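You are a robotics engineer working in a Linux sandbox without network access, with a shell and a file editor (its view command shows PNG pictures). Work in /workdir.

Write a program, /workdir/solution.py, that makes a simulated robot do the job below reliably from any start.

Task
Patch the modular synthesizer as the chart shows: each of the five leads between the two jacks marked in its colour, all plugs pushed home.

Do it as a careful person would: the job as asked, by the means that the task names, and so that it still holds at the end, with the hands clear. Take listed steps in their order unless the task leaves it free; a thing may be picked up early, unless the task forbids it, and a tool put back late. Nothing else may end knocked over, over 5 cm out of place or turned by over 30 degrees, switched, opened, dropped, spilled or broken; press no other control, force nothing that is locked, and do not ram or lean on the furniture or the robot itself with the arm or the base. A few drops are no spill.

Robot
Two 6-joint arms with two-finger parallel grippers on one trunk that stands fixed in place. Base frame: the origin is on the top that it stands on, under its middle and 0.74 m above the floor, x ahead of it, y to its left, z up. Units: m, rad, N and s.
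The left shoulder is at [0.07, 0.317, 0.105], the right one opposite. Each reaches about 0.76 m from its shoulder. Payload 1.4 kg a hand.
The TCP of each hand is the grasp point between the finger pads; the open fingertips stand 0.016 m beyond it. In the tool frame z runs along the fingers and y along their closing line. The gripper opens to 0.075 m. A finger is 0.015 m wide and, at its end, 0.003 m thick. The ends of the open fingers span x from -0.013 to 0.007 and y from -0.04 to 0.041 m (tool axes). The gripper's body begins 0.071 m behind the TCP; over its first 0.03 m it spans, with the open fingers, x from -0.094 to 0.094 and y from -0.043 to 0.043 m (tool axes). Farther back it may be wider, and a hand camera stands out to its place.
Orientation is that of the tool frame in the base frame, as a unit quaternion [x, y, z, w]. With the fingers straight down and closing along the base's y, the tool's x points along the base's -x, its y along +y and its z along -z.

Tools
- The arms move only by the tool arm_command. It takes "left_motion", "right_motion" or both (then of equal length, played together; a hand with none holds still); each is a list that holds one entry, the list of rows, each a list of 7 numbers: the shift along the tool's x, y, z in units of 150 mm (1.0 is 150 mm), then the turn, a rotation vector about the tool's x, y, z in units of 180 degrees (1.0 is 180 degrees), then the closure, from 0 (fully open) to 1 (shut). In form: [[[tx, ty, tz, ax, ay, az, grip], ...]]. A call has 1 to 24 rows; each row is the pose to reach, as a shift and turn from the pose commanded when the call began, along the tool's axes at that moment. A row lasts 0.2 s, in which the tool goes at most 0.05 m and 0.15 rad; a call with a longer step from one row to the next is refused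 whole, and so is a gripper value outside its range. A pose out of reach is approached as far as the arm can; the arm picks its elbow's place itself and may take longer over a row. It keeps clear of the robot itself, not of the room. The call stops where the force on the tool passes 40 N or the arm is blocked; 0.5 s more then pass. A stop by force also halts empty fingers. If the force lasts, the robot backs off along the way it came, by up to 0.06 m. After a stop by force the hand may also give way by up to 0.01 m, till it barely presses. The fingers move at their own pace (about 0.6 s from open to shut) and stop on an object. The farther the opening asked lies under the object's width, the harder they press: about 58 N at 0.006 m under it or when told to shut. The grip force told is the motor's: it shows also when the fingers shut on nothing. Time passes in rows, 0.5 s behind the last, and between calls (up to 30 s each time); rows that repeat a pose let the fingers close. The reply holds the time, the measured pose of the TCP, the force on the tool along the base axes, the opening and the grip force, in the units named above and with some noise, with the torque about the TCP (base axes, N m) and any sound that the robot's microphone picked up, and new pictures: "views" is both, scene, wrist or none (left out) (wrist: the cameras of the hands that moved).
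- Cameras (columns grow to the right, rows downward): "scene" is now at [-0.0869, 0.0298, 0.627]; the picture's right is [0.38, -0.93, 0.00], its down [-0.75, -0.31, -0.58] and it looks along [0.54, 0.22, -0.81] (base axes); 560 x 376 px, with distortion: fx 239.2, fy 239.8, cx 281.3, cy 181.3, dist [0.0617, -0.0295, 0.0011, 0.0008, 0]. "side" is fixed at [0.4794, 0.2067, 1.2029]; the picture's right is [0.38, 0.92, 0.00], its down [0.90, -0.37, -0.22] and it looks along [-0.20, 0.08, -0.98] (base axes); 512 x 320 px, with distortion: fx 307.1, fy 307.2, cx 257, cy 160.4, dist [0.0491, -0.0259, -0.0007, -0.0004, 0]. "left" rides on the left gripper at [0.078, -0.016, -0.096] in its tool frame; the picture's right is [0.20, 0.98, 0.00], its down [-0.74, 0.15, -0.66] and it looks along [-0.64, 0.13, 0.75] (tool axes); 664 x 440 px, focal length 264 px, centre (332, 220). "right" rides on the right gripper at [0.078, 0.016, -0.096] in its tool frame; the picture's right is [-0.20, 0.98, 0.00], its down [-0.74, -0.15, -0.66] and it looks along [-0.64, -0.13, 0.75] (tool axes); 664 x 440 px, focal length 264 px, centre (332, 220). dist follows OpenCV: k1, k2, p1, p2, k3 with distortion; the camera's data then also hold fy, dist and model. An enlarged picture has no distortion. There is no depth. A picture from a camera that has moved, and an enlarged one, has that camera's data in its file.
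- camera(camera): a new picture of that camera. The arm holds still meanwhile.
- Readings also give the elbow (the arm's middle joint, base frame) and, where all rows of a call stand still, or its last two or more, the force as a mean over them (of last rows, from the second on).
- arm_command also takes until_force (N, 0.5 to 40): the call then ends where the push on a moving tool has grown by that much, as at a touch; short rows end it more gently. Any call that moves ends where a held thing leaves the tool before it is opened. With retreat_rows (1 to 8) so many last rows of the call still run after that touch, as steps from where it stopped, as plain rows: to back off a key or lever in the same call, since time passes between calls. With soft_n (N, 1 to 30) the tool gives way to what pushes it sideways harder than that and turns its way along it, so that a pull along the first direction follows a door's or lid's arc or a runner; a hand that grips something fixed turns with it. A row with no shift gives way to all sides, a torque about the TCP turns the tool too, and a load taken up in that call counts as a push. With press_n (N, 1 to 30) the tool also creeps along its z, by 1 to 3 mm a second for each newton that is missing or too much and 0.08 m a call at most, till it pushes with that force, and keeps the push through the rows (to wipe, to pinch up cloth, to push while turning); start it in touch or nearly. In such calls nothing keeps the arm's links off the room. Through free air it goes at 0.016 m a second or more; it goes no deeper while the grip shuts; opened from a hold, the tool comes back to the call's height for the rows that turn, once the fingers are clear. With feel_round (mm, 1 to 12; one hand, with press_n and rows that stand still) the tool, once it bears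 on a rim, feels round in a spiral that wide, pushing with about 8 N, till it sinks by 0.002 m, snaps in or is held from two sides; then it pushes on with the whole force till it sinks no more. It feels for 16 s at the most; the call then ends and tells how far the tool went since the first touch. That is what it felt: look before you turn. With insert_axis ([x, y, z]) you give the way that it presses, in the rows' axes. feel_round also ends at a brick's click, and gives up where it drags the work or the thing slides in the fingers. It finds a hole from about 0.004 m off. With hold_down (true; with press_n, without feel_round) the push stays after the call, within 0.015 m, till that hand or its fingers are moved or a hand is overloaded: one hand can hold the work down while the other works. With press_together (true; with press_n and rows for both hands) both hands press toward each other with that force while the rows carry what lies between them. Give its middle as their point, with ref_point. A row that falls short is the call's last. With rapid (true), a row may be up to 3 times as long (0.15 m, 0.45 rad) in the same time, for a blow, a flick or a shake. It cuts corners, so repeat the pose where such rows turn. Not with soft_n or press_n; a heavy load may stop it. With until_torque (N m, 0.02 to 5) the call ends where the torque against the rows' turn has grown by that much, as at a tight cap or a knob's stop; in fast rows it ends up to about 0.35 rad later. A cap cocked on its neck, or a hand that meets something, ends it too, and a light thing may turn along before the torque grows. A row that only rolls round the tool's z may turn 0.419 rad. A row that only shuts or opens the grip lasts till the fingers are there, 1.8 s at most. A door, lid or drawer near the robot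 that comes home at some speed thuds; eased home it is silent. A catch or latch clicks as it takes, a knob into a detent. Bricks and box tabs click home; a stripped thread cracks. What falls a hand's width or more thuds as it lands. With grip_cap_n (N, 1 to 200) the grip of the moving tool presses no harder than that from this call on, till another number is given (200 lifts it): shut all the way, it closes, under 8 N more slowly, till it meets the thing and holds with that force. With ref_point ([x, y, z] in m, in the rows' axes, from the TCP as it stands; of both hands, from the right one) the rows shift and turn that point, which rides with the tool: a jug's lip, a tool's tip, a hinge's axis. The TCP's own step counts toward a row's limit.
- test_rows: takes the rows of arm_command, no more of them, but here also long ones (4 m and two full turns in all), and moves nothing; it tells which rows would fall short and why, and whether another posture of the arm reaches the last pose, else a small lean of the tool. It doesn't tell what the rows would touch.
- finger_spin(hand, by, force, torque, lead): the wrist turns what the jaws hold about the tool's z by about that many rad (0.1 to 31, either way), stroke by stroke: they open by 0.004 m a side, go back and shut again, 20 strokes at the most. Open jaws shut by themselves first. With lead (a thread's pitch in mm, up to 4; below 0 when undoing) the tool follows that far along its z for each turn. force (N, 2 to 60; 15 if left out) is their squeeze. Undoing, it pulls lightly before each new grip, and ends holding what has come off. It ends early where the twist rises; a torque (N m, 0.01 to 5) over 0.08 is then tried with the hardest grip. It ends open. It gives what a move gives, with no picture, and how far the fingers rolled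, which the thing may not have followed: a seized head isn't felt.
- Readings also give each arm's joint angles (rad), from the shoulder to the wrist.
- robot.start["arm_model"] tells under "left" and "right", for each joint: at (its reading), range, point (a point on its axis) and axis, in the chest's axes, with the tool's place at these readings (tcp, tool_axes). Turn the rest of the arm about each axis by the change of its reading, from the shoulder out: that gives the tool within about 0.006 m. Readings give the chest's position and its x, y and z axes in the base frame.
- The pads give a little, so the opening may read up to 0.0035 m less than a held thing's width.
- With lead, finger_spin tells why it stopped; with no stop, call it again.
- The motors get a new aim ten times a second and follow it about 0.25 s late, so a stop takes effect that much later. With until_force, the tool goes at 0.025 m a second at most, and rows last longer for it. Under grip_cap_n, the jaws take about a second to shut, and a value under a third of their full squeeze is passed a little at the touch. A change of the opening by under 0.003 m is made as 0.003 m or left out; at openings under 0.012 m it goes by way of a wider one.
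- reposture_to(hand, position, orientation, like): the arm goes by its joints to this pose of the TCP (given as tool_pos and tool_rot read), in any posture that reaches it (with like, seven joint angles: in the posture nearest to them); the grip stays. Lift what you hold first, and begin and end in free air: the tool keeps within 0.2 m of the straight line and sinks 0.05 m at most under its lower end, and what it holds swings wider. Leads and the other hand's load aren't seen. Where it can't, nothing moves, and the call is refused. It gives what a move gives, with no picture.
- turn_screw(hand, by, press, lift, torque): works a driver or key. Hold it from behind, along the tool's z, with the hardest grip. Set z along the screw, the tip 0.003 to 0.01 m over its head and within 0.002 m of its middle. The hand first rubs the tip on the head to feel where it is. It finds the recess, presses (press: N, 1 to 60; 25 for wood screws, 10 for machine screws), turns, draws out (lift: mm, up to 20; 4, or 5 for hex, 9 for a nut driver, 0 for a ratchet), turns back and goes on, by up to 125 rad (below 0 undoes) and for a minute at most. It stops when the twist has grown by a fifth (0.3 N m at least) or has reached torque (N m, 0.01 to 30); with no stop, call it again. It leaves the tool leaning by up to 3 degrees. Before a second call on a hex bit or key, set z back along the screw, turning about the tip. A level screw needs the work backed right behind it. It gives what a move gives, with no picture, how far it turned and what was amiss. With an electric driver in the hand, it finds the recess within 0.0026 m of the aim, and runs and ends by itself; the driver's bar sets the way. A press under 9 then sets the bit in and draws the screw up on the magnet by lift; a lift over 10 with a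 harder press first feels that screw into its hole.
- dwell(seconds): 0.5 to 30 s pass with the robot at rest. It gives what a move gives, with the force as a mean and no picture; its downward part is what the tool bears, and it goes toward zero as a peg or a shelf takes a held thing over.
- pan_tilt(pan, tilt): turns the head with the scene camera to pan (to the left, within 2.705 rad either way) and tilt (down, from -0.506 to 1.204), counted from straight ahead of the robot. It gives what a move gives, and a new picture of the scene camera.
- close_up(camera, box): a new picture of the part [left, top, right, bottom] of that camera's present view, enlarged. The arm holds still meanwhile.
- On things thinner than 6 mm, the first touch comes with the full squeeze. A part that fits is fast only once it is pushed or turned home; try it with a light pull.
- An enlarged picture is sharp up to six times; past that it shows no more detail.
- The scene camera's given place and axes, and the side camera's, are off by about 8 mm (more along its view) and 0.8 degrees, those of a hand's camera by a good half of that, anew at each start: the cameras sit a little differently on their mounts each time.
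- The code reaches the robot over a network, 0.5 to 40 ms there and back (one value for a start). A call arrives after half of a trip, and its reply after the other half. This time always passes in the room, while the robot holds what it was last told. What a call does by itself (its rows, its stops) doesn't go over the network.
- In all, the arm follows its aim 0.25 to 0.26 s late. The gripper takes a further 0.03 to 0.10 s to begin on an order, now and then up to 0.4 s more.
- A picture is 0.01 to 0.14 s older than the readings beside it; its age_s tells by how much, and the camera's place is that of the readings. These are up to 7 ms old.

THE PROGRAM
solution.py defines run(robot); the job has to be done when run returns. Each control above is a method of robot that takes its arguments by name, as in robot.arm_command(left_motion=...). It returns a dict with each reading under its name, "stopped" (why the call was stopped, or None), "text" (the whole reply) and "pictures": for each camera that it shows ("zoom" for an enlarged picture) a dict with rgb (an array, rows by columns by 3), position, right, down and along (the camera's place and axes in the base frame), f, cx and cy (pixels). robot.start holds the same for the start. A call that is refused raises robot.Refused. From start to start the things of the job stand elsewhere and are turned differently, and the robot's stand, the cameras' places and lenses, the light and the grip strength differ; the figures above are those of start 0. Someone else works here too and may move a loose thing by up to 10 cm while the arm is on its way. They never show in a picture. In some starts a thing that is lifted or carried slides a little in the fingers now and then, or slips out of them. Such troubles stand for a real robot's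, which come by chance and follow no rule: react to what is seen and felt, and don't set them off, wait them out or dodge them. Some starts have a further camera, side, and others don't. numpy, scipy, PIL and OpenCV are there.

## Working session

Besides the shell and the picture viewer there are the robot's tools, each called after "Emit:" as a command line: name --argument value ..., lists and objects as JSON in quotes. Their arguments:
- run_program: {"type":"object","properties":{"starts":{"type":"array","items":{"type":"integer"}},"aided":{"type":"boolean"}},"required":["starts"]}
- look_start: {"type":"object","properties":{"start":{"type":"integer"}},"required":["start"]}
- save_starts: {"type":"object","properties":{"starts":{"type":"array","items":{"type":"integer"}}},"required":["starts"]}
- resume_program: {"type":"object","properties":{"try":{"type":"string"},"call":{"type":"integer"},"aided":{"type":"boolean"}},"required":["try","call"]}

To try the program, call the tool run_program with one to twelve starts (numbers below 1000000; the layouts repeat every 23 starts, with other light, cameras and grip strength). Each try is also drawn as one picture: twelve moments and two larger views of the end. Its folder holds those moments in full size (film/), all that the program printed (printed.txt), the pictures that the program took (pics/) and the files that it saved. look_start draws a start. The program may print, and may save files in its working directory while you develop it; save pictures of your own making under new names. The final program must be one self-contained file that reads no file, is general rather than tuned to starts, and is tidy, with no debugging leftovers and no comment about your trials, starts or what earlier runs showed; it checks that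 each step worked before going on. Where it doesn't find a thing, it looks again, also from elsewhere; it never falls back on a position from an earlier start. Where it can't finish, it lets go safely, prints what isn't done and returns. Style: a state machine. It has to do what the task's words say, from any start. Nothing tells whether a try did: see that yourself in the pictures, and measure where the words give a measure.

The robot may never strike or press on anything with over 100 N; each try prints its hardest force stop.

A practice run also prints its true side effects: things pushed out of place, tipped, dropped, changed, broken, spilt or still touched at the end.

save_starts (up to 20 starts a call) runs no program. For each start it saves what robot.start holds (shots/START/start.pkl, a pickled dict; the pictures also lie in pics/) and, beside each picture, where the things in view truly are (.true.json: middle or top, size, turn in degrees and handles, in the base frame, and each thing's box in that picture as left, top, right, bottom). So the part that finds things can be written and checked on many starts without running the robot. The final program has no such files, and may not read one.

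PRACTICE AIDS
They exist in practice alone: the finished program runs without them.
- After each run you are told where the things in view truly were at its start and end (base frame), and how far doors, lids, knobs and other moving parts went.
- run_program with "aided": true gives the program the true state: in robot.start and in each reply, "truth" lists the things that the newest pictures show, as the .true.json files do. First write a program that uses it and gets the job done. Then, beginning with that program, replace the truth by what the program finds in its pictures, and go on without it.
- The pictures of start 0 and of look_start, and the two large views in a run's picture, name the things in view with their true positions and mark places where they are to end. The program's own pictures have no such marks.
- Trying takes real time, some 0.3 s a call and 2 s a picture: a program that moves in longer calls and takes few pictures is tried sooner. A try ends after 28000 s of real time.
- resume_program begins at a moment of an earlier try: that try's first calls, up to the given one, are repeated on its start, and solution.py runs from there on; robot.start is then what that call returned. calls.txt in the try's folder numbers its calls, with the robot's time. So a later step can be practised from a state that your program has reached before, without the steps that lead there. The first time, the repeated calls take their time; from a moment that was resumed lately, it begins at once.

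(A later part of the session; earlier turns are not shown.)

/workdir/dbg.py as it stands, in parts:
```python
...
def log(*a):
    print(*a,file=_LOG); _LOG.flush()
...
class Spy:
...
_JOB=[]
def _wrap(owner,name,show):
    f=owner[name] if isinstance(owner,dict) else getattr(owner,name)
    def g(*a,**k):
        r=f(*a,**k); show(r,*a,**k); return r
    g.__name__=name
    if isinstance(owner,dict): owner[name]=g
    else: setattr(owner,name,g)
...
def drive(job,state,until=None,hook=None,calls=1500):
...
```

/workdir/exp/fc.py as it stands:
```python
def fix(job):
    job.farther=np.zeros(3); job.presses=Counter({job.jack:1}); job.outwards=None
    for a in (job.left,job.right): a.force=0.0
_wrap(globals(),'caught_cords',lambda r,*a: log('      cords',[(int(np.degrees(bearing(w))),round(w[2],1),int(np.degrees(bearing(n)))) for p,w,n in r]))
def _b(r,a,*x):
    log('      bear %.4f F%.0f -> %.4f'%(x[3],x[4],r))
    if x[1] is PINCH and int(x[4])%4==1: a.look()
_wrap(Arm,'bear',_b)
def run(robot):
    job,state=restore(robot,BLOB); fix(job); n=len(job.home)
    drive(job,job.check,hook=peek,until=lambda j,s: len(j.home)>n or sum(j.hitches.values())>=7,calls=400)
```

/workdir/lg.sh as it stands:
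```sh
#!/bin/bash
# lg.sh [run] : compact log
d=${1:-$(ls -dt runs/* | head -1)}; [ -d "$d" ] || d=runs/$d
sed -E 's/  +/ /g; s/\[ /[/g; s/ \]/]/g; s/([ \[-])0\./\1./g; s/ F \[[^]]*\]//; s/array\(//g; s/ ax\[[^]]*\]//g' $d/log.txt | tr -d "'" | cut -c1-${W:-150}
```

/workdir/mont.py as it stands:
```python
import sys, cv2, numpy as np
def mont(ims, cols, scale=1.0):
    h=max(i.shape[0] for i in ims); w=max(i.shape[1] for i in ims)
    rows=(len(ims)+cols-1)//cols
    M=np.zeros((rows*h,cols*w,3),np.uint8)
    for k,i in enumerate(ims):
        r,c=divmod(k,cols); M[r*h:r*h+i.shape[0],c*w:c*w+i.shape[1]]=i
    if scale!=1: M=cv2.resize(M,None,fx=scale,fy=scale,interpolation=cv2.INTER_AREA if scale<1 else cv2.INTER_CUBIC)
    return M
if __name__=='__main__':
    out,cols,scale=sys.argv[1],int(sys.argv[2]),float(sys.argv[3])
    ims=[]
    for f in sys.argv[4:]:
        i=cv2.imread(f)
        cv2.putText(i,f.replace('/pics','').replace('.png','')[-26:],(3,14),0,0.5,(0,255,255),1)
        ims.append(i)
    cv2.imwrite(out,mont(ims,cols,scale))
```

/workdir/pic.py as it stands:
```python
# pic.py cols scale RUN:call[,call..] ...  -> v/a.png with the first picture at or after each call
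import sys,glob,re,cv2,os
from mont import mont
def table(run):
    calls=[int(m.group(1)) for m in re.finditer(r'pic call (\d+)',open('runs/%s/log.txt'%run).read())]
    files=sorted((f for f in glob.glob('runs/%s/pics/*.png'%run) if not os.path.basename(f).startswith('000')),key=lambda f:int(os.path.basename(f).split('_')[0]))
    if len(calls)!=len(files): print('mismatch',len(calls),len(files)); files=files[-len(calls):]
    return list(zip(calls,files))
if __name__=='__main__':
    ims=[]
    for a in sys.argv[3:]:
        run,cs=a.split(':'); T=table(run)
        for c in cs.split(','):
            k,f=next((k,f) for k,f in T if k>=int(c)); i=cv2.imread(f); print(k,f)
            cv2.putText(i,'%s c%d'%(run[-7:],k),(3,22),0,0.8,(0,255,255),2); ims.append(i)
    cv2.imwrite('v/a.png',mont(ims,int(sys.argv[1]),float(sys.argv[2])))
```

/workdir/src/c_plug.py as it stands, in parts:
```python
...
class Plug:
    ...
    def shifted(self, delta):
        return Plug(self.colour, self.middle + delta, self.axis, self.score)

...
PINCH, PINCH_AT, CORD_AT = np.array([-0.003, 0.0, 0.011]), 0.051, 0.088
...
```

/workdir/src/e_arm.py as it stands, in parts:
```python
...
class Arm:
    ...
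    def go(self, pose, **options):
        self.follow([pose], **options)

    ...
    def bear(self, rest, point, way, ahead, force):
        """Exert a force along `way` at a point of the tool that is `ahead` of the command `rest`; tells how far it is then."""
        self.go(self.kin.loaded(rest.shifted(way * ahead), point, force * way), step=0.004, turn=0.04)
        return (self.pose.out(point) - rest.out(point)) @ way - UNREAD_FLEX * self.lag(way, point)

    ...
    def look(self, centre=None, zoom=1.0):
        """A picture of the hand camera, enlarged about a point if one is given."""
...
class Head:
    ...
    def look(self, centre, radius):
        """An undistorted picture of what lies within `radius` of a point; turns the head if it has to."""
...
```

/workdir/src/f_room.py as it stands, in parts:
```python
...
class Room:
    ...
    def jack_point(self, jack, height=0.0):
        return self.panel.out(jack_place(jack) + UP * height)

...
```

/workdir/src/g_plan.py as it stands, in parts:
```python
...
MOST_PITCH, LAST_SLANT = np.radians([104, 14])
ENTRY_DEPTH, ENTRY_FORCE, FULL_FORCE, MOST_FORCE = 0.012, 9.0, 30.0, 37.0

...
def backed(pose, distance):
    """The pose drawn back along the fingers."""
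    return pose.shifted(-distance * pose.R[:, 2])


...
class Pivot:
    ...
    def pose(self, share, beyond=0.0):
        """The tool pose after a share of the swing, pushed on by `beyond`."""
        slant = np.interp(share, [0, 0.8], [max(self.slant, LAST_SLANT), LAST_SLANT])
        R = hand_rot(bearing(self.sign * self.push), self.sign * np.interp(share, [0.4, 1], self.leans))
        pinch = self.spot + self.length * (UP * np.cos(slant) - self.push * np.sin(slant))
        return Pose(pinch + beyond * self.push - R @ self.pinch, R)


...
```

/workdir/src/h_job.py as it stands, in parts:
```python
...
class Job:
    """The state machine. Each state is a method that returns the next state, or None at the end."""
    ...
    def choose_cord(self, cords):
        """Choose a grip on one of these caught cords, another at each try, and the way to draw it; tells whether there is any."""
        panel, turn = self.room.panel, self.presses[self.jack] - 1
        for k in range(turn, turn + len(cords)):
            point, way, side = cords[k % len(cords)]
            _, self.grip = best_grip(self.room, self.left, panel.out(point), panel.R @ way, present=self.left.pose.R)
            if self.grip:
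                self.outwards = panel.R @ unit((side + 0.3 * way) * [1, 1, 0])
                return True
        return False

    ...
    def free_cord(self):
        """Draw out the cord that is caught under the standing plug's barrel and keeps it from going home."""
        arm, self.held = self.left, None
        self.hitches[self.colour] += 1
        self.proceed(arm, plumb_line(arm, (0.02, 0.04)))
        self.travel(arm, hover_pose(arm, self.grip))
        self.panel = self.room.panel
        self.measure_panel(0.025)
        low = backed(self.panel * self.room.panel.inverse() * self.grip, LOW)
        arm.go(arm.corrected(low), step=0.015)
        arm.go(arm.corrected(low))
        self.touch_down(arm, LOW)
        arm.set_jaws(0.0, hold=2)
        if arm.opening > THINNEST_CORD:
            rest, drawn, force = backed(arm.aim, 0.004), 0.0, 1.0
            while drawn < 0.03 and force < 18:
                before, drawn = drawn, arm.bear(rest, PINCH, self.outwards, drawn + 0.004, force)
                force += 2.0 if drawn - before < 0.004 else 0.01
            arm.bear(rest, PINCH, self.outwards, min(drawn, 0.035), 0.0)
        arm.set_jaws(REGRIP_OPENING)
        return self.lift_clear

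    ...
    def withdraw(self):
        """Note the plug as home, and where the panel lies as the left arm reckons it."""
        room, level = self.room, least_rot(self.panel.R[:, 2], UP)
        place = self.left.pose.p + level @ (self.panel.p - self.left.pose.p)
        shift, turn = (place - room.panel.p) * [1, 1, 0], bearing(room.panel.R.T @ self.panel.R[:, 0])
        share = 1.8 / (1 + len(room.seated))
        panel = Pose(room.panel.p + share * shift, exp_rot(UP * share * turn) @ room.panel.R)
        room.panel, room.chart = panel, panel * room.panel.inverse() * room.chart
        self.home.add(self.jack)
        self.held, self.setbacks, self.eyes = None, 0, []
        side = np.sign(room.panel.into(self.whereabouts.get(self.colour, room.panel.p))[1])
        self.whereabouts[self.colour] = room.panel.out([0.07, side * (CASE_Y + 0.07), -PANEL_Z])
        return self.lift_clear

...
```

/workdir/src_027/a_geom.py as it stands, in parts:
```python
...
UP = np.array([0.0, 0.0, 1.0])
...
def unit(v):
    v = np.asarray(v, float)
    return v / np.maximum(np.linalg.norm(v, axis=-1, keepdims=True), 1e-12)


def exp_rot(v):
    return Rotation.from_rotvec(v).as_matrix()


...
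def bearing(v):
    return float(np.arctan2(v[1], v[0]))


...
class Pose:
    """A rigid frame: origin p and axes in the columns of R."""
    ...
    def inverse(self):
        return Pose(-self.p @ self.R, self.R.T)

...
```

View /workdir/v/a.png

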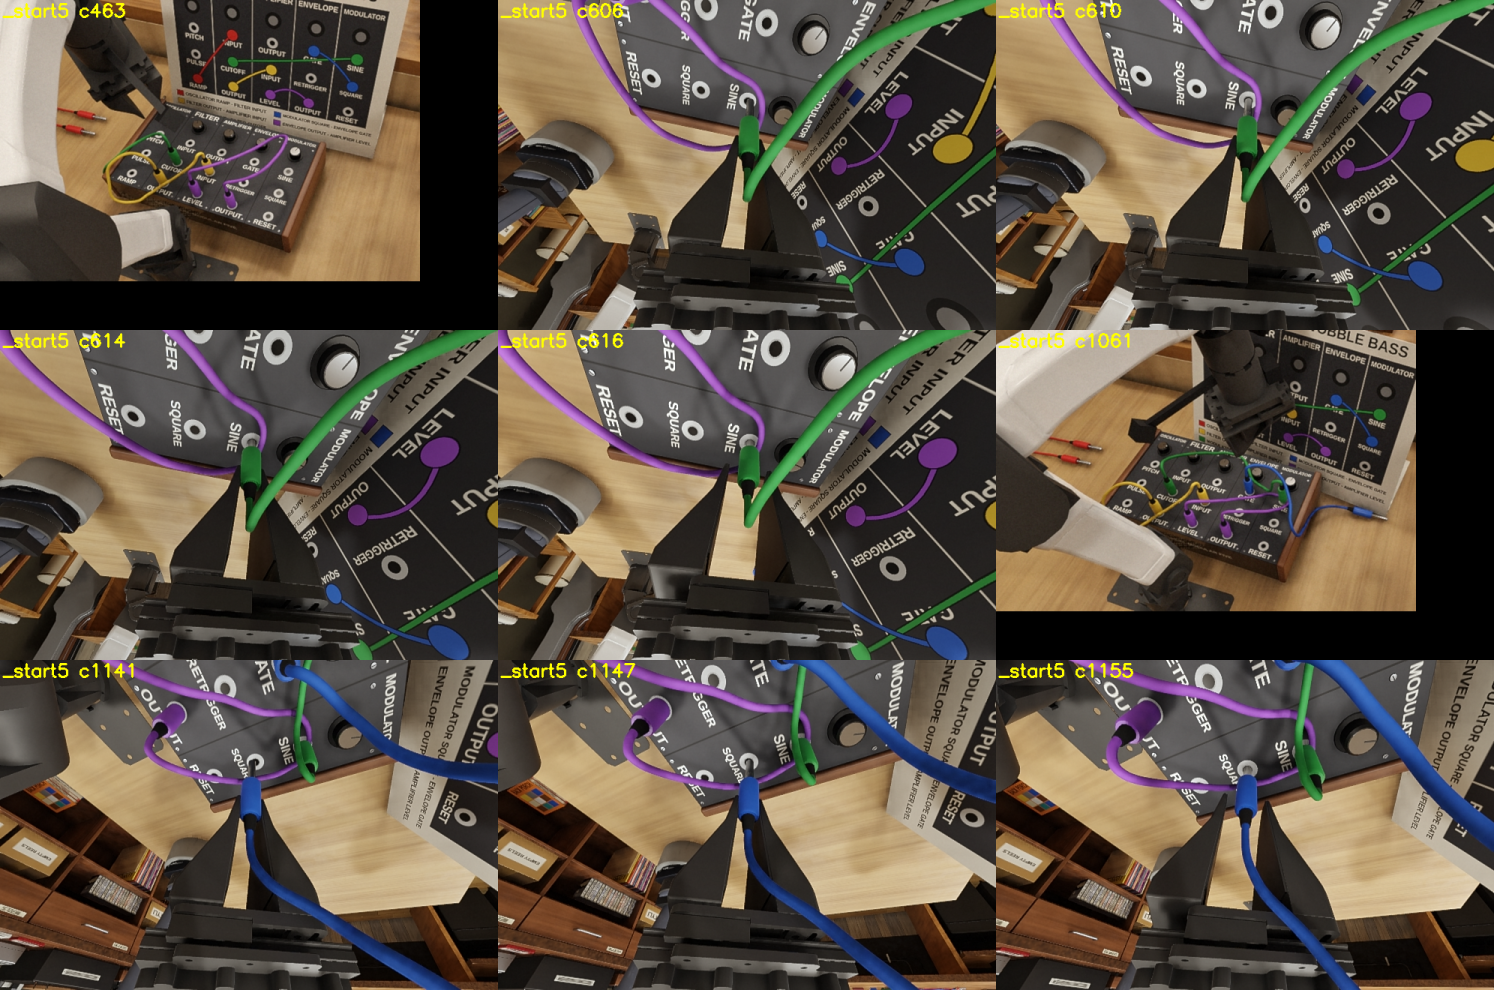

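```bash
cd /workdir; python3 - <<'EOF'
def sub(f,a,b,n=1):
    s=open(f).read(); assert s.count(a)>=1,(f,a); assert n!=1 or s.count(a)==1,(f,a,s.count(a)); open(f,'w').write(s.replace(a,b))
h='src/h_job.py'
sub(h,'''            rest, drawn, force = backed(arm.aim, 0.004), 0.0, 1.0
            while drawn < 0.03 and force < 18:
                before, drawn = drawn, arm.bear(rest, PINCH, self.outwards, drawn + 0.004, force)
                force += 2.0 if drawn - before < 0.004 else 0.01
            arm.bear(rest, PINCH, self.outwards, min(drawn, 0.035), 0.0)
''','''            rest, drawn = arm.pose.shifted(0.002 * UP), 0.0
            for force in np.arange(2.0, CORD_FORCE + 1, 2.0):
                drawn = max(arm.bear(rest, PINCH, self.outwards, drawn, force), 0.0)
                if drawn > 0.015:
                    break
            arm.go(Pose(arm.pose.p + 0.006 * UP, rest.R), step=0.008, turn=0.06)
''')
sub(h,'''unit((side + 0.3 * way) * [1, 1, 0])''','''unit((side + 0.3 * way) * [1, 1, 0] + 0.5 * UP)''')
sub('src/g_plan.py','ENTRY_DEPTH, ENTRY_FORCE, FULL_FORCE, MOST_FORCE = 0.012, 9.0, 30.0, 37.0','ENTRY_DEPTH, ENTRY_FORCE, FULL_FORCE, MOST_FORCE, CORD_FORCE = 0.012, 9.0, 30.0, 37.0, 10.0')
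sub(h,'''        share = 1.8 / (1 + len(room.seated))
        panel = Pose(room.panel.p + share * shift, exp_rot(UP * share * turn) @ room.panel.R)
        room.panel, room.chart = panel, panel * room.panel.inverse() * room.chart
''','''        share = 1.0 if abs(turn) > 0.04 or np.linalg.norm(shift) > 0.012 else 1.8 / (1 + len(room.seated))
        panel = Pose(room.panel.p + share * shift, exp_rot(UP * share * turn) @ room.panel.R)
        room.panel, room.chart = panel, room.chart if self.home else panel * room.panel.inverse() * room.chart
''')
sub('exp/fc.py',"if x[1] is PINCH and int(x[4])%4==1: a.look()","if x[1] is PINCH: _JOB[0].head.look(_JOB[0].room.jack_point(_JOB[0].jack),0.06)")
EOF
./res.sh 027_start5 631 fc
```

```text
runs/027_start5/state_631_regrip.pkl
```

Emit:
resume_program --try "027_start5" --call 631 --aided true

```text
start 5: the program ran to its end; ended at 665 s after 60 calls; force stops 0; side effects: ms green lead is still touched; ms purple lead is still touched; picture: runs/029_start5/film.png
truly, at the start (base frame, m): red patch lead middle [0.276, 0.742, 0.003]; red patch plug middle [0.299, 0.619, 0.007], turned -177.0 degrees; red patch plug middle [0.259, 0.618, 0.007], turned -177.0 degrees; yellow patch lead middle [0.291, -0.264, 0.003]; yellow patch plug middle [0.238, -0.15, 0.007], turned 18.0 degrees; yellow patch plug middle [0.277, -0.14, 0.007], turned 17.0 degrees; green patch lead middle [0.446, 0.656, 0.003]; green patch plug middle [0.477, 0.535, 0.007], turned -173.0 degrees; green patch plug middle [0.437, 0.531, 0.007], turned -173.0 degrees; blue patch lead middle [0.361, -0.212, 0.003]; blue patch plug middle [0.323, -0.093, 0.007], turned 10.0 degrees; blue patch plug middle [0.362, -0.087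, 0.007], turned 11.0 degrees; purple patch lead middle [0.445, -0.275, 0.003]; purple patch plug middle [0.406, -0.156, 0.007], turned 11.0 degrees; purple patch plug middle [0.445, -0.15, 0.007], turned 10.0 degrees; modular synthesizer middle [0.237, 0.293, 0.04], turned -92.0 degrees
truly, at the end (base frame, m): red patch lead middle [0.276, 0.742, 0.003]; red patch plug middle [0.299, 0.619, 0.007], turned -177.0 degrees; red patch plug middle [0.259, 0.618, 0.007], turned -177.0 degrees; yellow patch lead middle [0.158, 0.367, 0.102]; yellow patch plug middle [0.211, 0.294, 0.074], turned -79.0 degrees; yellow patch plug middle [0.17, 0.357, 0.074], turned 177.0 degrees; green patch lead middle [0.268, 0.276, 0.093]; green patch plug middle [0.25, 0.168, 0.074], turned 137.0 degrees; green patch plug middle [0.214, 0.356, 0.074], turned 55.0 degrees; blue patch lead middle [0.361, -0.212, 0.003]; blue patch plug middle [0.323, -0.093, 0.007], turned 9.0 degrees; blue patch plug middle [0.362, -0.087, 0.007], turned -171.0 degrees; purple patch lead middle [0.208, 0.213, 0.103]; purple patch plug middle [0.165, 0.233, 0.074], turned -84.0 degrees; purple patch plug middle [0.167, 0.295, 0.074], turned -167.0 degrees; modular synthesizer middle [0.237, 0.293, 0.04], turned -92.0 degrees
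seated 6 home 6 hitches 2
```

```bash
cd /workdir; ./lg.sh 029_start5 | grep -v "route\| T t" | sed -n 7,75p | cut -c1-120; python3 pic.py 4 0.7 029_start5:654,656,658,660,662,664,680,690 >/dev/null
```

```text
== free_cord green call 633 t615
 pic call 646 camera left (g, [.25, .168, .077], 1) (g, [.213, .356, .074], 0)
 panel [.2136 .2883 .0682] [-1.6 -1.4 -1.5] 3
 l t625.8 p [.244 .204 .109] z [.39 -.47 -.79] f96 err [1.5 -.1 1.1] o .0265 .4
 l t626.5 p [.244 .202 .108] z [.39 -.47 -.79] f96 err [1.6 -.5 .6] o .0265 .2
 l t627.8 p [.254 .19 .094] z [.41 -.47 -.78] f95 err [1.9 . 7.3] o .0265 .2
 l t628.5 p [.255 .19 .094] z [.41 -.47 -.78] f95 err [2.8 -.4 7.3] o .0265 .1
 l t629.9 p [.25 .189 .091] z [.39 -.47 -.79] f95 err [-2.5 -.8 4.7] o .0022 57.5
 l t631.6 p [.251 .19 .092] z [.39 -.47 -.79] f96 err [-13.3 .3 -10.8] o .0022 56.9
 bear .0000 F2 -> -.0041
 pic call 653 close_up scene (g, [.25, .168, .077], 1) (g, [.213, .356, .074], 0)
 l t633.2 p [.252 .191 .093] z [.4 -.47 -.79] f95 err [-25.5 .2 -21.4] o .0022 57.5
 bear .0000 F4 -> -.0070
 pic call 655 close_up scene (g, [.251, .168, .077], 1) (g, [.213, .356, .074], 0)
 l t634.7 p [.254 .191 .093] z [.41 -.46 -.79] f95 err [-37.2 -.6 -32.8] o .0023 57.0
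 bear .0000 F6 -> -.0100
 pic call 657 close_up scene (g, [.251, .168, .077], 1) (g, [.213, .356, .074], 0)
 l t636.3 p [.258 .194 .095] z [.43 -.45 -.78] f94 err [-45.5 .2 -43.3] o .0023 56.2
 bear .0000 F8 -> -.0082
 pic call 659 close_up scene (g, [.251, .168, .078], 1) (g, [.213, .356, .074], 0)
 l t637.9 p [.261 .195 .097] z [.44 -.44 -.78] f93 err [-53.6 -1. -55.] o .0022 57.2
 bear .0000 F10 -> -.0080
 pic call 661 close_up scene (g, [.251, .168, .078], 1) (g, [.213, .356, .074], 0)
 l t640.4 p [.252 .193 .093] z [.35 -.47 -.81] f96 err [-9. -1.6 -10.2] o .002 57.0
 l t641.5 p [.257 .194 .098] z [.37 -.47 -.8] f95 err [-3.8 -1. -4.8] o .0239 .0
== lift_clear green call 663 t642
 pic call 669 close_up scene (g, [.251, .168, .078], 1) (g, [.213, .356, .074], 0)
== choose_lead green call 669 t645
== revisit green call 669 t645
 l t653.1 p [.248 .171 .161] z [.01 -. -1.] f160 err [. .2 .3] o .0239 .0
 pic call 679 camera left (g, [.251, .168, .078], 1) (g, [.213, .356, .074], 0)
 panel [.2119 .2868 .0599] [-1.4 -1.3 -1.3] 5
 l t654.9 p [.246 .169 .13] z [.01 . -1.] f160 err [-2.8 4.7 1.7] o .0239 .1
== check green call 680 t655
 l t655.6 p [.247 .168 .129] z [.02 -. -1.] f160 err [-1.5 4.2 .5] o .027 .0
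 pic call 682 camera left (g, [.251, .168, .078], 0) (g, [.213, .356, .074], 0)
 panel [.2116 .286 .0593] [-1.6 -1.4 -1.5] 5
 standing (4, 0) rise .0050 s0.99
== regrip green call 682 t656
 l t657.5 p [.248 .164 .107] z [.03 -.02 -1.] f160 err [-2. 5. 3.8] o .027 .1
 l t658.2 p [.248 .163 .104] z [.03 -.03 -1.] f160 err [-2.3 5.2 4.4] o .027 .0
 l t659.5 p [.248 .163 .104] z [.02 -.03 -1.] f160 err [-2.8 4.9 4.1] o .0126 56.7
== press green call 686 t660
 l t661.0 p [.248 .163 .099] z [.02 -.03 -1.] f160 err [-5.2 3.4 16.8] o .0126 57.4 heard: snap
 bear .0020 F9 -> -.0047
 l t662.2 p [.248 .163 .098] z [.02 -.03 -1.] f160 err [-7. 1.8 26.6] o .0126 56.6
 bear -.0027 F18 -> -.0066
 l t664.3 p [.248 .163 .1] z [.01 -.03 -1.] f160 err [-3.3 4.5 -2.9] o .0126 56.8
 bear -.0066 F2 -> .0003
== check green call 689 t664
 l t665.2 p [.247 .164 .1] z [.01 -.02 -1.] f160 err [-3.8 5. -2.6] o .0256 .1
 pic call 691 camera left (g, [.25, .168, .074], 1) (g, [.214, .356, .074], 0)
 panel [.2108 .2862 .0594] [-1.6 -1.5 -1.4] 4
 standing (4, 0) rise .0004 s0.84
== withdraw green call 691 t665
```

View /workdir/v/a.png

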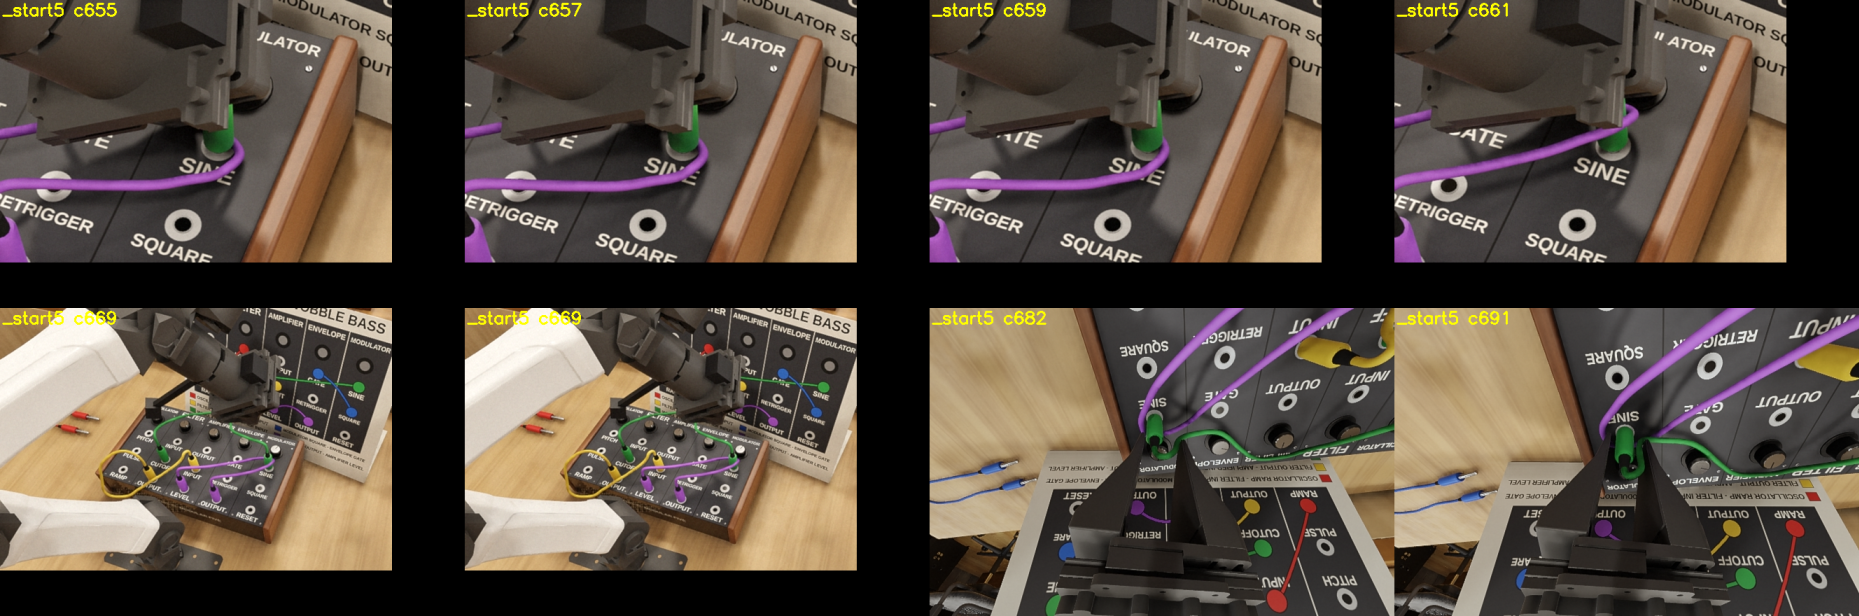

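```bash
cd /workdir; sed -i 's/\* \[1, 1, 0\] + 0.5 \* UP)/* [1, 1, 0] + 0.6 * UP)/' src/h_job.py; sed -i 's/30.0, 37.0, 10.0/30.0, 37.0, 12.0/' src/g_plan.py; cat > exp/full.py <<'EOF'
_wrap(globals(),'caught_cords',lambda r,*a: log('      cords',[(int(np.degrees(bearing(w))),round(float(w[2]),1),int(np.degrees(bearing(n)))) for p,w,n in r]))
def run(robot):
    job=Job(Spy(robot)); drive(job,job.survey,hook=peek,until=lambda j,n: sum(j.hitches.values())>=14 or j.setbacks>12,calls=2400)
EOF
./build.sh full; rm -rf src_030; cp -r src src_030
```

```text
(no output)
```

Emit:
run_program --starts '[1,4,6,7,8,9,10,11]' --aided true

```text
start 1: the program ran to its end; ended at 1477 s after 1486 calls; force stops 2, the hardest at 45 N; side effects: ms purple lead is still touched; picture: runs/030_start1/film.png
truly, at the start (base frame, m): red patch lead middle [0.346, 0.647, 0.003]; red patch plug middle [0.417, 0.544, 0.007], turned -153.0 degrees; red patch plug middle [0.381, 0.527, 0.007], turned -153.0 degrees; yellow patch lead middle [0.288, -0.19, 0.003]; yellow patch plug middle [0.27, -0.066, 0.007], turned 1.0 degrees; yellow patch plug middle [0.31, -0.067, 0.007], turned 1.0 degrees; green patch lead middle [0.438, 0.762, 0.003]; green patch plug middle [0.441, 0.637, 0.007], turned 174.0 degrees; green patch plug middle [0.401, 0.643, 0.007], turned 174.0 degrees; blue patch lead middle [0.391, -0.151, 0.003]; blue patch plug middle [0.419, -0.029, 0.007], turned -20.0 degrees; blue patch plug middle [0.456, -0.044, 0.007], turned -20.0 degrees; purple patch lead middle [0.504, -0.278, 0.002]; purple patch plug middle [0.425, -0.182, 0.007], turned -170.0 degrees; purple patch plug middle [0.459, -0.162, 0.007], turned 29.0 degrees; modular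 synthesizer middle [0.24, 0.276, 0.04], turned -95.0 degrees
truly, at the end (base frame, m): red patch lead middle [0.187, 0.363, 0.114]; red patch plug middle [0.182, 0.406, 0.074], turned -21.0 degrees; red patch plug middle [0.264, 0.336, 0.074], turned 89.0 degrees; yellow patch lead middle [0.176, 0.343, 0.113]; yellow patch plug middle [0.214, 0.279, 0.074], turned -76.0 degrees; yellow patch plug middle [0.176, 0.344, 0.074], turned -32.0 degrees; green patch lead middle [0.226, 0.221, 0.126]; green patch plug middle [0.247, 0.151, 0.074], turned -59.0 degrees; green patch plug middle [0.22, 0.34, 0.074], turned 71.0 degrees; blue patch lead middle [0.253, 0.176, 0.178]; blue patch plug middle [0.253, 0.213, 0.074], turned -102.0 degrees; blue patch plug middle [0.203, 0.155, 0.074], turned -11.0 degrees; purple patch lead middle [0.119, 0.247, 0.094]; purple patch plug middle [0.165, 0.221, 0.074], turned -161.0 degrees; purple patch plug middle [0.171, 0.282, 0.074], turned 52.0 degrees; modular synthesizer middle [0.24, 0.276, 0.04], turned -95.0 degrees
seated 10 home 10 hitches 4

start 4: the program ran to its end; ended at 2218 s after 1708 calls; force stops 0; side effects: ms blue lead a is still touched; ms blue lead is still touched; ms purple lead is still touched; picture: runs/030_start4/film.png
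truly, at the start (base frame, m): red patch lead middle [0.388, 0.661, 0.003]; red patch plug middle [0.421, 0.54, 0.007], turned -172.0 degrees; red patch plug middle [0.381, 0.536, 0.007], turned -171.0 degrees; yellow patch lead middle [0.313, -0.246, 0.004]; yellow patch plug middle [0.24, -0.145, 0.007], turned 35.0 degrees; yellow patch plug middle [0.275, -0.127, 0.007], turned -164.0 degrees; green patch lead middle [0.233, 0.697, 0.003]; green patch plug middle [0.313, 0.6, 0.007], turned -148.0 degrees; green patch plug middle [0.278, 0.58, 0.007], turned -148.0 degrees; blue patch lead middle [0.355, -0.262, 0.004]; blue patch plug middle [0.327, -0.141, 0.007], turned -87.0 degrees; blue patch plug middle [0.369, -0.137, 0.007], turned 6.0 degrees; purple patch lead middle [0.424, -0.179, 0.003]; purple patch plug middle [0.407, -0.055, 0.007], turned 1.0 degrees; purple patch plug middle [0.447, -0.056, 0.007], turned 0.0 degrees; modular synthesizer middle [0.239, 0.231, 0.04], turned -87.0 degrees
truly, at the end (base frame, m): red patch lead middle [0.388, 0.661, 0.003]; red patch plug middle [0.421, 0.54, 0.007], turned -172.0 degrees; red patch plug middle [0.381, 0.536, 0.007], turned -171.0 degrees; yellow patch lead middle [0.174, 0.473, 0.006]; yellow patch plug middle [0.131, 0.313, 0.007], turned 15.0 degrees; yellow patch plug middle [0.3, 0.441, 0.007], turned -172.0 degrees; green patch lead middle [0.24, 0.2, 0.119]; green patch plug middle [0.264, 0.109, 0.074], turned -140.0 degrees; green patch plug middle [0.209, 0.292, 0.074], turned -128.0 degrees; blue patch lead middle [0.052, 0.063, 0.07]; blue patch plug middle [0.116, 0.086, 0.063], turned -177.0 degrees; blue patch plug middle [0.188, 0.054, 0.011], turned 111.0 degrees; purple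 patch lead middle [0.11, 0.116, 0.085]; purple patch plug middle [0.193, 0.027, 0.007], turned -129.0 degrees; purple patch plug middle [0.172, 0.165, 0.074], turned -139.0 degrees; modular synthesizer middle [0.239, 0.231, 0.04], turned -87.0 degrees
seated 3 home 3 hitches 14

start 6: the program crashed; ended at 2357 s after 2401 calls; force stops 0; side effects: ms red lead a is still touched; ms red lead is still touched; ms purple lead is still touched; picture: runs/030_start6/film.png
truly, at the start (base frame, m): red patch lead middle [0.278, 0.757, 0.003]; red patch plug middle [0.294, 0.633, 0.007], turned 180.0 degrees; red patch plug middle [0.254, 0.634, 0.007], turned -180.0 degrees; yellow patch lead middle [0.237, -0.307, 0.003]; yellow patch plug middle [0.234, -0.182, 0.007], turned 2.0 degrees; yellow patch plug middle [0.274, -0.188, 0.007], turned -6.0 degrees; green patch lead middle [0.376, 0.661, 0.003]; green patch plug middle [0.406, 0.539, 0.007], turned -174.0 degrees; green patch plug middle [0.366, 0.536, 0.007], turned -173.0 degrees; blue patch lead middle [0.217, -0.185, 0.006]; blue patch plug middle [0.252, -0.066, 0.007], turned -23.0 degrees; blue patch plug middle [0.288, -0.084, 0.007], turned -21.0 degrees; purple patch lead middle [0.353, -0.185, 0.003]; purple patch plug middle [0.367, -0.061, 0.007], turned -14.0 degrees; purple patch plug middle [0.405, -0.072, 0.007], turned -14.0 degrees; modular synthesizer middle [0.229, 0.285, 0.04], turned -86.0 degrees
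truly, at the end (base frame, m): red patch lead middle [0.04, 0.42, 0.055]; red patch plug middle [0.166, 0.455, 0.071], turned 169.0 degrees; red patch plug middle [0.11, 0.491, 0.007], turned 153.0 degrees; yellow patch lead middle [0.157, 0.349, 0.109]; yellow patch plug middle [0.154, 0.342, 0.074], turned -24.0 degrees; yellow patch plug middle [0.203, 0.283, 0.074], turned -143.0 degrees; green patch lead middle [0.156, 0.42, 0.075]; green patch plug middle [0.198, 0.345, 0.074], turned 71.0 degrees; green patch plug middle [0.271, 0.497, 0.007], turned 122.0 degrees; blue patch lead middle [0.265, 0.144, 0.137]; blue patch plug middle [0.212, 0.16, 0.074], turned -117.0 degrees; blue patch plug middle [0.252, 0.225, 0.074], turned -119.0 degrees; purple patch lead middle [0.112, 0.251, 0.099]; purple patch plug middle [0.164, 0.218, 0.074], turned -157.0 degrees; purple patch plug middle [0.159, 0.28, 0.074], turned 74.0 degrees; modular synthesizer middle [0.229, 0.285, 0.04], turned -86.0 degrees
truly, parts that move: middle fret slides from 0 (shut) to 2 (open) mm: 0 at the start, 0 to 0 on the way, 0 at the end
Traceback (most recent call last):
  File "solution.py", line 2071, in run
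    job=Job(Spy(robot)); drive(job,job.survey,hook=peek,until=lambda j,n: sum(j.hitches.values())>=14 or j.setbacks>12,calls=2400)
                         ~~~~~^^^^^^^^^^^^^^^^^^^^^^^^^^^^^^^^^^^^^^^^^^^^^^^^^^^^^^^^^^^^^^^^^^^^^^^^^^^^^^^^^^^^^^^^^^^^^^^^^^^^
  File "solution.py", line 2050, in drive
    try: state=state()
               ~~~~~^^
  File "solution.py", line 1697, in turn_plug
    arm.shift(-pivot.push * (arm.lag(pivot.push) + 0.025), step=0.015)
    ~~~~~~~~~^^^^^^^^^^^^^^^^^^^^^^^^^^^^^^^^^^^^^^^^^^^^^^^^^^^^^^^^^
  File "solution.py", line 851, in shift
    self.go(self.aim.shifted(delta), **options)
    ~~~~~~~^^^^^^^^^^^^^^^^^^^^^^^^^^^^^^^^^^^^
  File "solution.py", line 848, in go
    self.follow([pose], **options)
    ~~~~~~~~~~~^^^^^^^^^^^^^^^^^^^
  File "solution.py", line 2011, in g
    r=f(*a,**k); show(r,*a,**k); return r
  File "solution.py", line 830, in follow
    self.absorb(self.robot.arm_command(**self.motion(rows[k:k + 24]), **options))
                ~~~~~~~~~~~~~~~~~~~~~~^^^^^^^^^^^^^^^^^^^^^^^^^^^^^^^^^^^^^^^^^^
  File "solution.py", line 2001, in f
    if _N[0]>_LIMIT[0]: raise SystemError('call budget')
                        ^^^^^^^^^^^^^^^^^^^^^^^^^^^^^^^^
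SystemError: call budget

start 7: the program crashed; ended at 211 s after 194 calls; force stops 0; side effects: ms yellow lead is still touched; picture: runs/030_start7/film.png
truly, at the start (base frame, m): red patch lead middle [0.255, 0.749, 0.003]; red patch plug middle [0.299, 0.631, 0.007], turned -167.0 degrees; red patch plug middle [0.259, 0.623, 0.007], turned -167.0 degrees; yellow patch lead middle [0.287, -0.311, 0.003]; yellow patch plug middle [0.268, -0.187, 0.007], turned 1.0 degrees; yellow patch plug middle [0.308, -0.188, 0.007], turned 1.0 degrees; green patch lead middle [0.379, 0.635, 0.003]; green patch plug middle [0.441, 0.527, 0.007], turned -157.0 degrees; green patch plug middle [0.404, 0.512, 0.007], turned -157.0 degrees; blue patch lead middle [0.371, -0.306, 0.003]; blue patch plug middle [0.351, -0.183, 0.007], turned 2.0 degrees; blue patch plug middle [0.391, -0.183, 0.007], turned 2.0 degrees; purple patch lead middle [0.432, -0.246, 0.003]; purple patch plug middle [0.434, -0.121, 0.007], turned -8.0 degrees; purple patch plug middle [0.473, -0.129, 0.007], turned -9.0 degrees; modular synthesizer middle [0.224, 0.198, 0.04], turned -91.0 degrees
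truly, at the end (base frame, m): red patch lead middle [0.255, 0.749, 0.003]; red patch plug middle [0.299, 0.631, 0.007], turned -167.0 degrees; red patch plug middle [0.259, 0.623, 0.007], turned -167.0 degrees; yellow patch lead middle [0.206, 0.263, 0.17]; yellow patch plug middle [0.198, 0.199, 0.074], turned -95.0 degrees; yellow patch plug middle [0.155, 0.262, 0.074], turned 87.0 degrees; green patch lead middle [0.379, 0.635, 0.003]; green patch plug middle [0.441, 0.527, 0.007], turned -157.0 degrees; green patch plug middle [0.404, 0.512, 0.007], turned -157.0 degrees; blue patch lead middle [0.37, -0.306, 0.003]; blue patch plug middle [0.353, -0.183, 0.007], turned 176.0 degrees; blue patch plug middle [0.391, -0.183, 0.007], turned 0.0 degrees; purple patch lead middle [0.432, -0.246, 0.003]; purple patch plug middle [0.434, -0.121, 0.007], turned -8.0 degrees; purple patch plug middle [0.473, -0.129, 0.007], turned -9.0 degrees; maple block middle [0.66, -0.09, 0.135], turned 90.0 degrees
Traceback (most recent call last):
  File "solution.py", line 2071, in run
    job=Job(Spy(robot)); drive(job,job.survey,hook=peek,until=lambda j,n: sum(j.hitches.values())>=14 or j.setbacks>12,calls=2400)
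                         ~~~~~^^^^^^^^^^^^^^^^^^^^^^^^^^^^^^^^^^^^^^^^^^^^^^^^^^^^^^^^^^^^^^^^^^^^^^^^^^^^^^^^^^^^^^^^^^^^^^^^^^^^
  File "solution.py", line 2050, in drive
    try: state=state()
               ~~~~~^^
  File "solution.py", line 1619, in approach
    found = self.choose_grip([plug for plug in plugs if np.linalg.norm(plug.middle - place) < within][:2], before.R)
  File "solution.py", line 2011, in g
    r=f(*a,**k); show(r,*a,**k); return r
  File "solution.py", line 1527, in choose_grip
    effort, grip = best_grip(self.room, arm, plug.point(at), plug.axis, forwards,
                   ~~~~~~~~~^^^^^^^^^^^^^^^^^^^^^^^^^^^^^^^^^^^^^^^^^^^^^^^^^^^^^
  File "solution.py", line 1174, in best_grip
    gap = grip_room(room, arm, grip)
  File "solution.py", line 1141, in grip_room
    gap = room.clearance(arm, grip, WORK_OPENING, touching=True)
  File "solution.py", line 1062, in clearance
    joints = [*other.kin.links(other.kin.joints(other.pose)), other.pose.p]
               ~~~~~~~~~~~~~~~^^^^^^^^^^^^^^^^^^^^^^^^^^^^^^
  File "solution.py", line 738, in links
    turn, *bends = (self.signs * (q - self.level))[:4]
                                  ~~^~~~~~~~~~~~
TypeError: unsupported operand type(s) for -: 'NoneType' and 'float'

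start 8: the program crashed; ended at 2320 s after 2401 calls; force stops 0; side effects: none; picture: runs/030_start8/film.png
truly, at the start (base frame, m): red patch lead middle [0.221, 0.832, 0.004]; red patch plug middle [0.288, 0.726, 0.007], turned 113.0 degrees; red patch plug middle [0.251, 0.71, 0.007], turned 15.0 degrees; yellow patch lead middle [0.38, -0.101, 0.003]; yellow patch plug middle [0.375, 0.024, 0.007], turned -5.0 degrees; yellow patch plug middle [0.415, 0.019, 0.007], turned -6.0 degrees; green patch lead middle [0.285, 0.743, 0.003]; green patch plug middle [0.339, 0.63, 0.007], turned -162.0 degrees; green patch plug middle [0.301, 0.619, 0.007], turned -160.0 degrees; blue patch lead middle [0.287, -0.181, 0.003]; blue patch plug middle [0.288, -0.057, 0.007], turned -8.0 degrees; blue patch plug middle [0.327, -0.063, 0.007], turned -7.0 degrees; purple patch lead middle [0.393, -0.252, 0.003]; purple patch plug middle [0.417, -0.129, 0.007], turned -18.0 degrees; purple patch plug middle [0.455, -0.143, 0.007], turned -19.0 degrees; modular synthesizer middle [0.249, 0.315, 0.04], turned -88.0 degrees
truly, at the end (base frame, m): red patch lead middle [0.302, 0.463, 0.082]; red patch plug middle [0.192, 0.505, 0.007], turned 75.0 degrees; red patch plug middle [0.266, 0.377, 0.074], turned 88.0 degrees; yellow patch lead middle [0.162, 0.375, 0.1]; yellow patch plug middle [0.223, 0.314, 0.074], turned -75.0 degrees; yellow patch plug middle [0.178, 0.375, 0.074], turned 178.0 degrees; green patch lead middle [0.214, 0.275, 0.128]; green patch plug middle [0.222, 0.376, 0.074], turned 84.0 degrees; green patch plug middle [0.27, 0.191, 0.092], turned -162.0 degrees; blue patch lead middle [0.257, 0.163, 0.084]; blue patch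 plug middle [0.269, 0.254, 0.087], turned -51.0 degrees; blue patch plug middle [0.364, 0.069, 0.008], turned 67.0 degrees; purple patch lead middle [0.183, 0.332, 0.114]; purple patch plug middle [0.181, 0.251, 0.074], turned -106.0 degrees; purple patch plug middle [0.179, 0.313, 0.074], turned 60.0 degrees; modular synthesizer middle [0.249, 0.315, 0.04], turned -88.0 degrees
Traceback (most recent call last):
  File "solution.py", line 2071, in run
    job=Job(Spy(robot)); drive(job,job.survey,hook=peek,until=lambda j,n: sum(j.hitches.values())>=14 or j.setbacks>12,calls=2400)
                         ~~~~~^^^^^^^^^^^^^^^^^^^^^^^^^^^^^^^^^^^^^^^^^^^^^^^^^^^^^^^^^^^^^^^^^^^^^^^^^^^^^^^^^^^^^^^^^^^^^^^^^^^^
  File "solution.py", line 2050, in drive
    try: state=state()
               ~~~~~^^
  File "solution.py", line 1615, in approach
    self.travel(arm, hover_pose(arm, self.grip))
    ~~~~~~~~~~~^^^^^^^^^^^^^^^^^^^^^^^^^^^^^^^^^
  File "solution.py", line 1428, in travel
    self.proceed(arm, path)
    ~~~~~~~~~~~~^^^^^^^^^^^
  File "solution.py", line 1413, in proceed
    arm.follow(path[k:end], step=0.045, turn=0.145)
    ~~~~~~~~~~^^^^^^^^^^^^^^^^^^^^^^^^^^^^^^^^^^^^^
  File "solution.py", line 2011, in g
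    r=f(*a,**k); show(r,*a,**k); return r
  File "solution.py", line 830, in follow
    self.absorb(self.robot.arm_command(**self.motion(rows[k:k + 24]), **options))
                ~~~~~~~~~~~~~~~~~~~~~~^^^^^^^^^^^^^^^^^^^^^^^^^^^^^^^^^^^^^^^^^^
  File "solution.py", line 2001, in f
    if _N[0]>_LIMIT[0]: raise SystemError('call budget')
                        ^^^^^^^^^^^^^^^^^^^^^^^^^^^^^^^^
SystemError: call budget

start 9: the program ran to its end; ended at 1382 s after 1491 calls; force stops 1, the hardest at 62 N; side effects: ms purple lead a is still touched; ms yellow lead is still touched; picture: runs/030_start9/film.png
truly, at the start (base frame, m): red patch lead middle [0.242, 0.728, 0.003]; red patch plug middle [0.285, 0.611, 0.007], turned -167.0 degrees; red patch plug middle [0.246, 0.603, 0.007], turned -167.0 degrees; yellow patch lead middle [0.3, -0.201, 0.003]; yellow patch plug middle [0.267, -0.08, 0.007], turned 8.0 degrees; yellow patch plug middle [0.307, -0.076, 0.007], turned 8.0 degrees; green patch lead middle [0.416, 0.731, 0.003]; green patch plug middle [0.379, 0.611, 0.007], turned 155.0 degrees; green patch plug middle [0.343, 0.629, 0.007], turned 156.0 degrees; blue patch lead middle [0.364, -0.245, 0.003]; blue patch plug middle [0.346, -0.122, 0.007], turned 1.0 degrees; blue patch plug middle [0.386, -0.122, 0.007], turned 1.0 degrees; purple patch lead middle [0.425, -0.289, 0.003]; purple patch plug middle [0.432, -0.164, 0.007], turned -10.0 degrees; purple patch plug middle [0.471, -0.173, 0.007], turned -11.0 degrees; modular synthesizer middle [0.236, 0.28, 0.04], turned -86.0 degrees
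truly, at the end (base frame, m): red patch lead middle [0.189, 0.353, 0.177]; red patch plug middle [0.158, 0.4, 0.074], turned -147.0 degrees; red patch plug middle [0.25, 0.343, 0.074], turned 93.0 degrees; yellow patch lead middle [0.15, 0.259, 0.14]; yellow patch plug middle [0.21, 0.279, 0.074], turned -92.0 degrees; yellow patch plug middle [0.162, 0.338, 0.074], turned -169.0 degrees; green patch lead middle [0.284, 0.27, 0.09]; green patch plug middle [0.262, 0.158, 0.074], turned 124.0 degrees; green patch plug middle [0.206, 0.341, 0.074], turned 63.0 degrees; blue patch lead middle [0.19, 0.204, 0.114]; blue patch plug middle [0.258, 0.22, 0.074], turned -91.0 degrees; blue patch plug middle [0.218, 0.155, 0.074], turned 39.0 degrees; purple patch lead middle [0.466, -0.037, -0.019]; purple patch plug middle [0.316, 0.014, 0.064], turned -127.0 degrees; purple patch plug middle [0.509, -0.038, -0.202], turned -99.0 degrees; modular synthesizer middle [0.236, 0.28, 0.04], turned -86.0 degrees
seated 8 home 8 hitches 14

start 10: the program ran to its end; ended at 2146 s after 1803 calls; force stops 1, the hardest at 40 N; side effects: none; picture: runs/030_start10/film.png
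truly, at the start (base frame, m): red patch lead middle [0.301, 0.762, 0.003]; red patch plug middle [0.286, 0.637, 0.007], turned 167.0 degrees; red patch plug middle [0.248, 0.649, 0.007], turned 164.0 degrees; yellow patch lead middle [0.308, -0.192, 0.003]; yellow patch plug middle [0.25, -0.082, 0.007], turned 20.0 degrees; yellow patch plug middle [0.288, -0.069, 0.007], turned 21.0 degrees; green patch lead middle [0.376, 0.8, 0.003]; green patch plug middle [0.397, 0.678, 0.007], turned -177.0 degrees; green patch plug middle [0.357, 0.676, 0.007], turned -177.0 degrees; blue patch lead middle [0.371, -0.299, 0.003]; blue patch plug middle [0.347, -0.174, 0.007], turned -88.0 degrees; blue patch plug middle [0.386, -0.177, 0.007], turned 2.0 degrees; purple patch lead middle [0.473, -0.269, 0.005]; purple patch plug middle [0.444, -0.149, 0.007], turned -166.0 degrees; purple patch plug middle [0.485, -0.151, 0.008], turned -102.0 degrees; maple block middle [0.66, -0.04, 0.135], turned 90.0 degrees
truly, at the end (base frame, m): red patch lead middle [0.183, 0.317, 0.164]; red patch plug middle [0.152, 0.353, 0.074], turned -79.0 degrees; red patch plug middle [0.244, 0.297, 0.074], turned 51.0 degrees; yellow patch lead middle [0.146, 0.217, 0.108]; yellow patch plug middle [0.205, 0.232, 0.074], turned -81.0 degrees; yellow patch plug middle [0.156, 0.291, 0.085], turned 177.0 degrees; green patch lead middle [0.261, 0.232, 0.096]; green patch plug middle [0.257, 0.111, 0.074], turned 111.0 degrees; green patch plug middle [0.2, 0.294, 0.074], turned 56.0 degrees; blue patch lead middle [0.186, 0.155, 0.126]; blue patch plug middle [0.253, 0.173, 0.074], turned -83.0 degrees; blue patch plug middle [0.213, 0.108, 0.074], turned 33.0 degrees; purple patch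 lead middle [0.212, 0.198, 0.102]; purple patch plug middle [0.165, 0.167, 0.074], turned 109.0 degrees; purple patch plug middle [0.161, 0.229, 0.074], turned 44.0 degrees; modular synthesizer middle [0.23, 0.234, 0.04], turned -86.0 degrees
seated 10 home 9 hitches 12

start 11: the program ran to its end; ended at 1668 s after 1679 calls; force stops 0; side effects: none; picture: runs/030_start11/film.png
truly, at the start (base frame, m): red patch lead middle [0.306, 0.738, 0.003]; red patch plug middle [0.274, 0.617, 0.007], turned 158.0 degrees; red patch plug middle [0.237, 0.633, 0.007], turned 158.0 degrees; yellow patch lead middle [0.201, -0.226, 0.003]; yellow patch plug middle [0.249, -0.111, 0.007], turned -30.0 degrees; yellow patch plug middle [0.283, -0.132, 0.007], turned -30.0 degrees; green patch lead middle [0.381, 0.671, 0.003]; green patch plug middle [0.458, 0.573, 0.007], turned -149.0 degrees; green patch plug middle [0.423, 0.554, 0.007], turned -149.0 degrees; blue patch lead middle [0.365, -0.149, 0.003]; blue patch plug middle [0.397, -0.028, 0.007], turned -22.0 degrees; blue patch plug middle [0.434, -0.044, 0.007], turned -22.0 degrees; purple patch lead middle [0.412, -0.298, 0.003]; purple patch plug middle [0.419, -0.174, 0.007], turned -11.0 degrees; purple patch plug middle [0.458, -0.182, 0.007], turned -11.0 degrees; modular synthesizer middle [0.237, 0.276, 0.04], turned -84.0 degrees
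truly, at the end (base frame, m): red patch lead middle [0.187, 0.346, 0.179]; red patch plug middle [0.155, 0.393, 0.074], turned -127.0 degrees; red patch plug middle [0.249, 0.34, 0.074], turned 91.0 degrees; yellow patch lead middle [0.149, 0.337, 0.106]; yellow patch plug middle [0.211, 0.274, 0.074], turned -82.0 degrees; yellow patch plug middle [0.162, 0.331, 0.074], turned 139.0 degrees; green patch lead middle [0.275, 0.274, 0.1]; green patch plug middle [0.268, 0.155, 0.074], turned 138.0 degrees; green patch plug middle [0.205, 0.336, 0.074], turned 61.0 degrees; blue patch lead middle [0.193, 0.202, 0.114]; blue patch plug middle [0.261, 0.217, 0.074], turned -91.0 degrees; blue patch plug middle [0.224, 0.15, 0.074], turned 36.0 degrees; purple patch lead middle [0.153, 0.274, 0.074]; purple patch plug middle [0.174, 0.208, 0.074], turned 14.0 degrees; purple patch plug middle [0.149, 0.154, 0.007], turned 5.0 degrees; modular synthesizer middle [0.237, 0.276, 0.04], turned -84.0 degrees
seated 9 home 9 hitches 14
```

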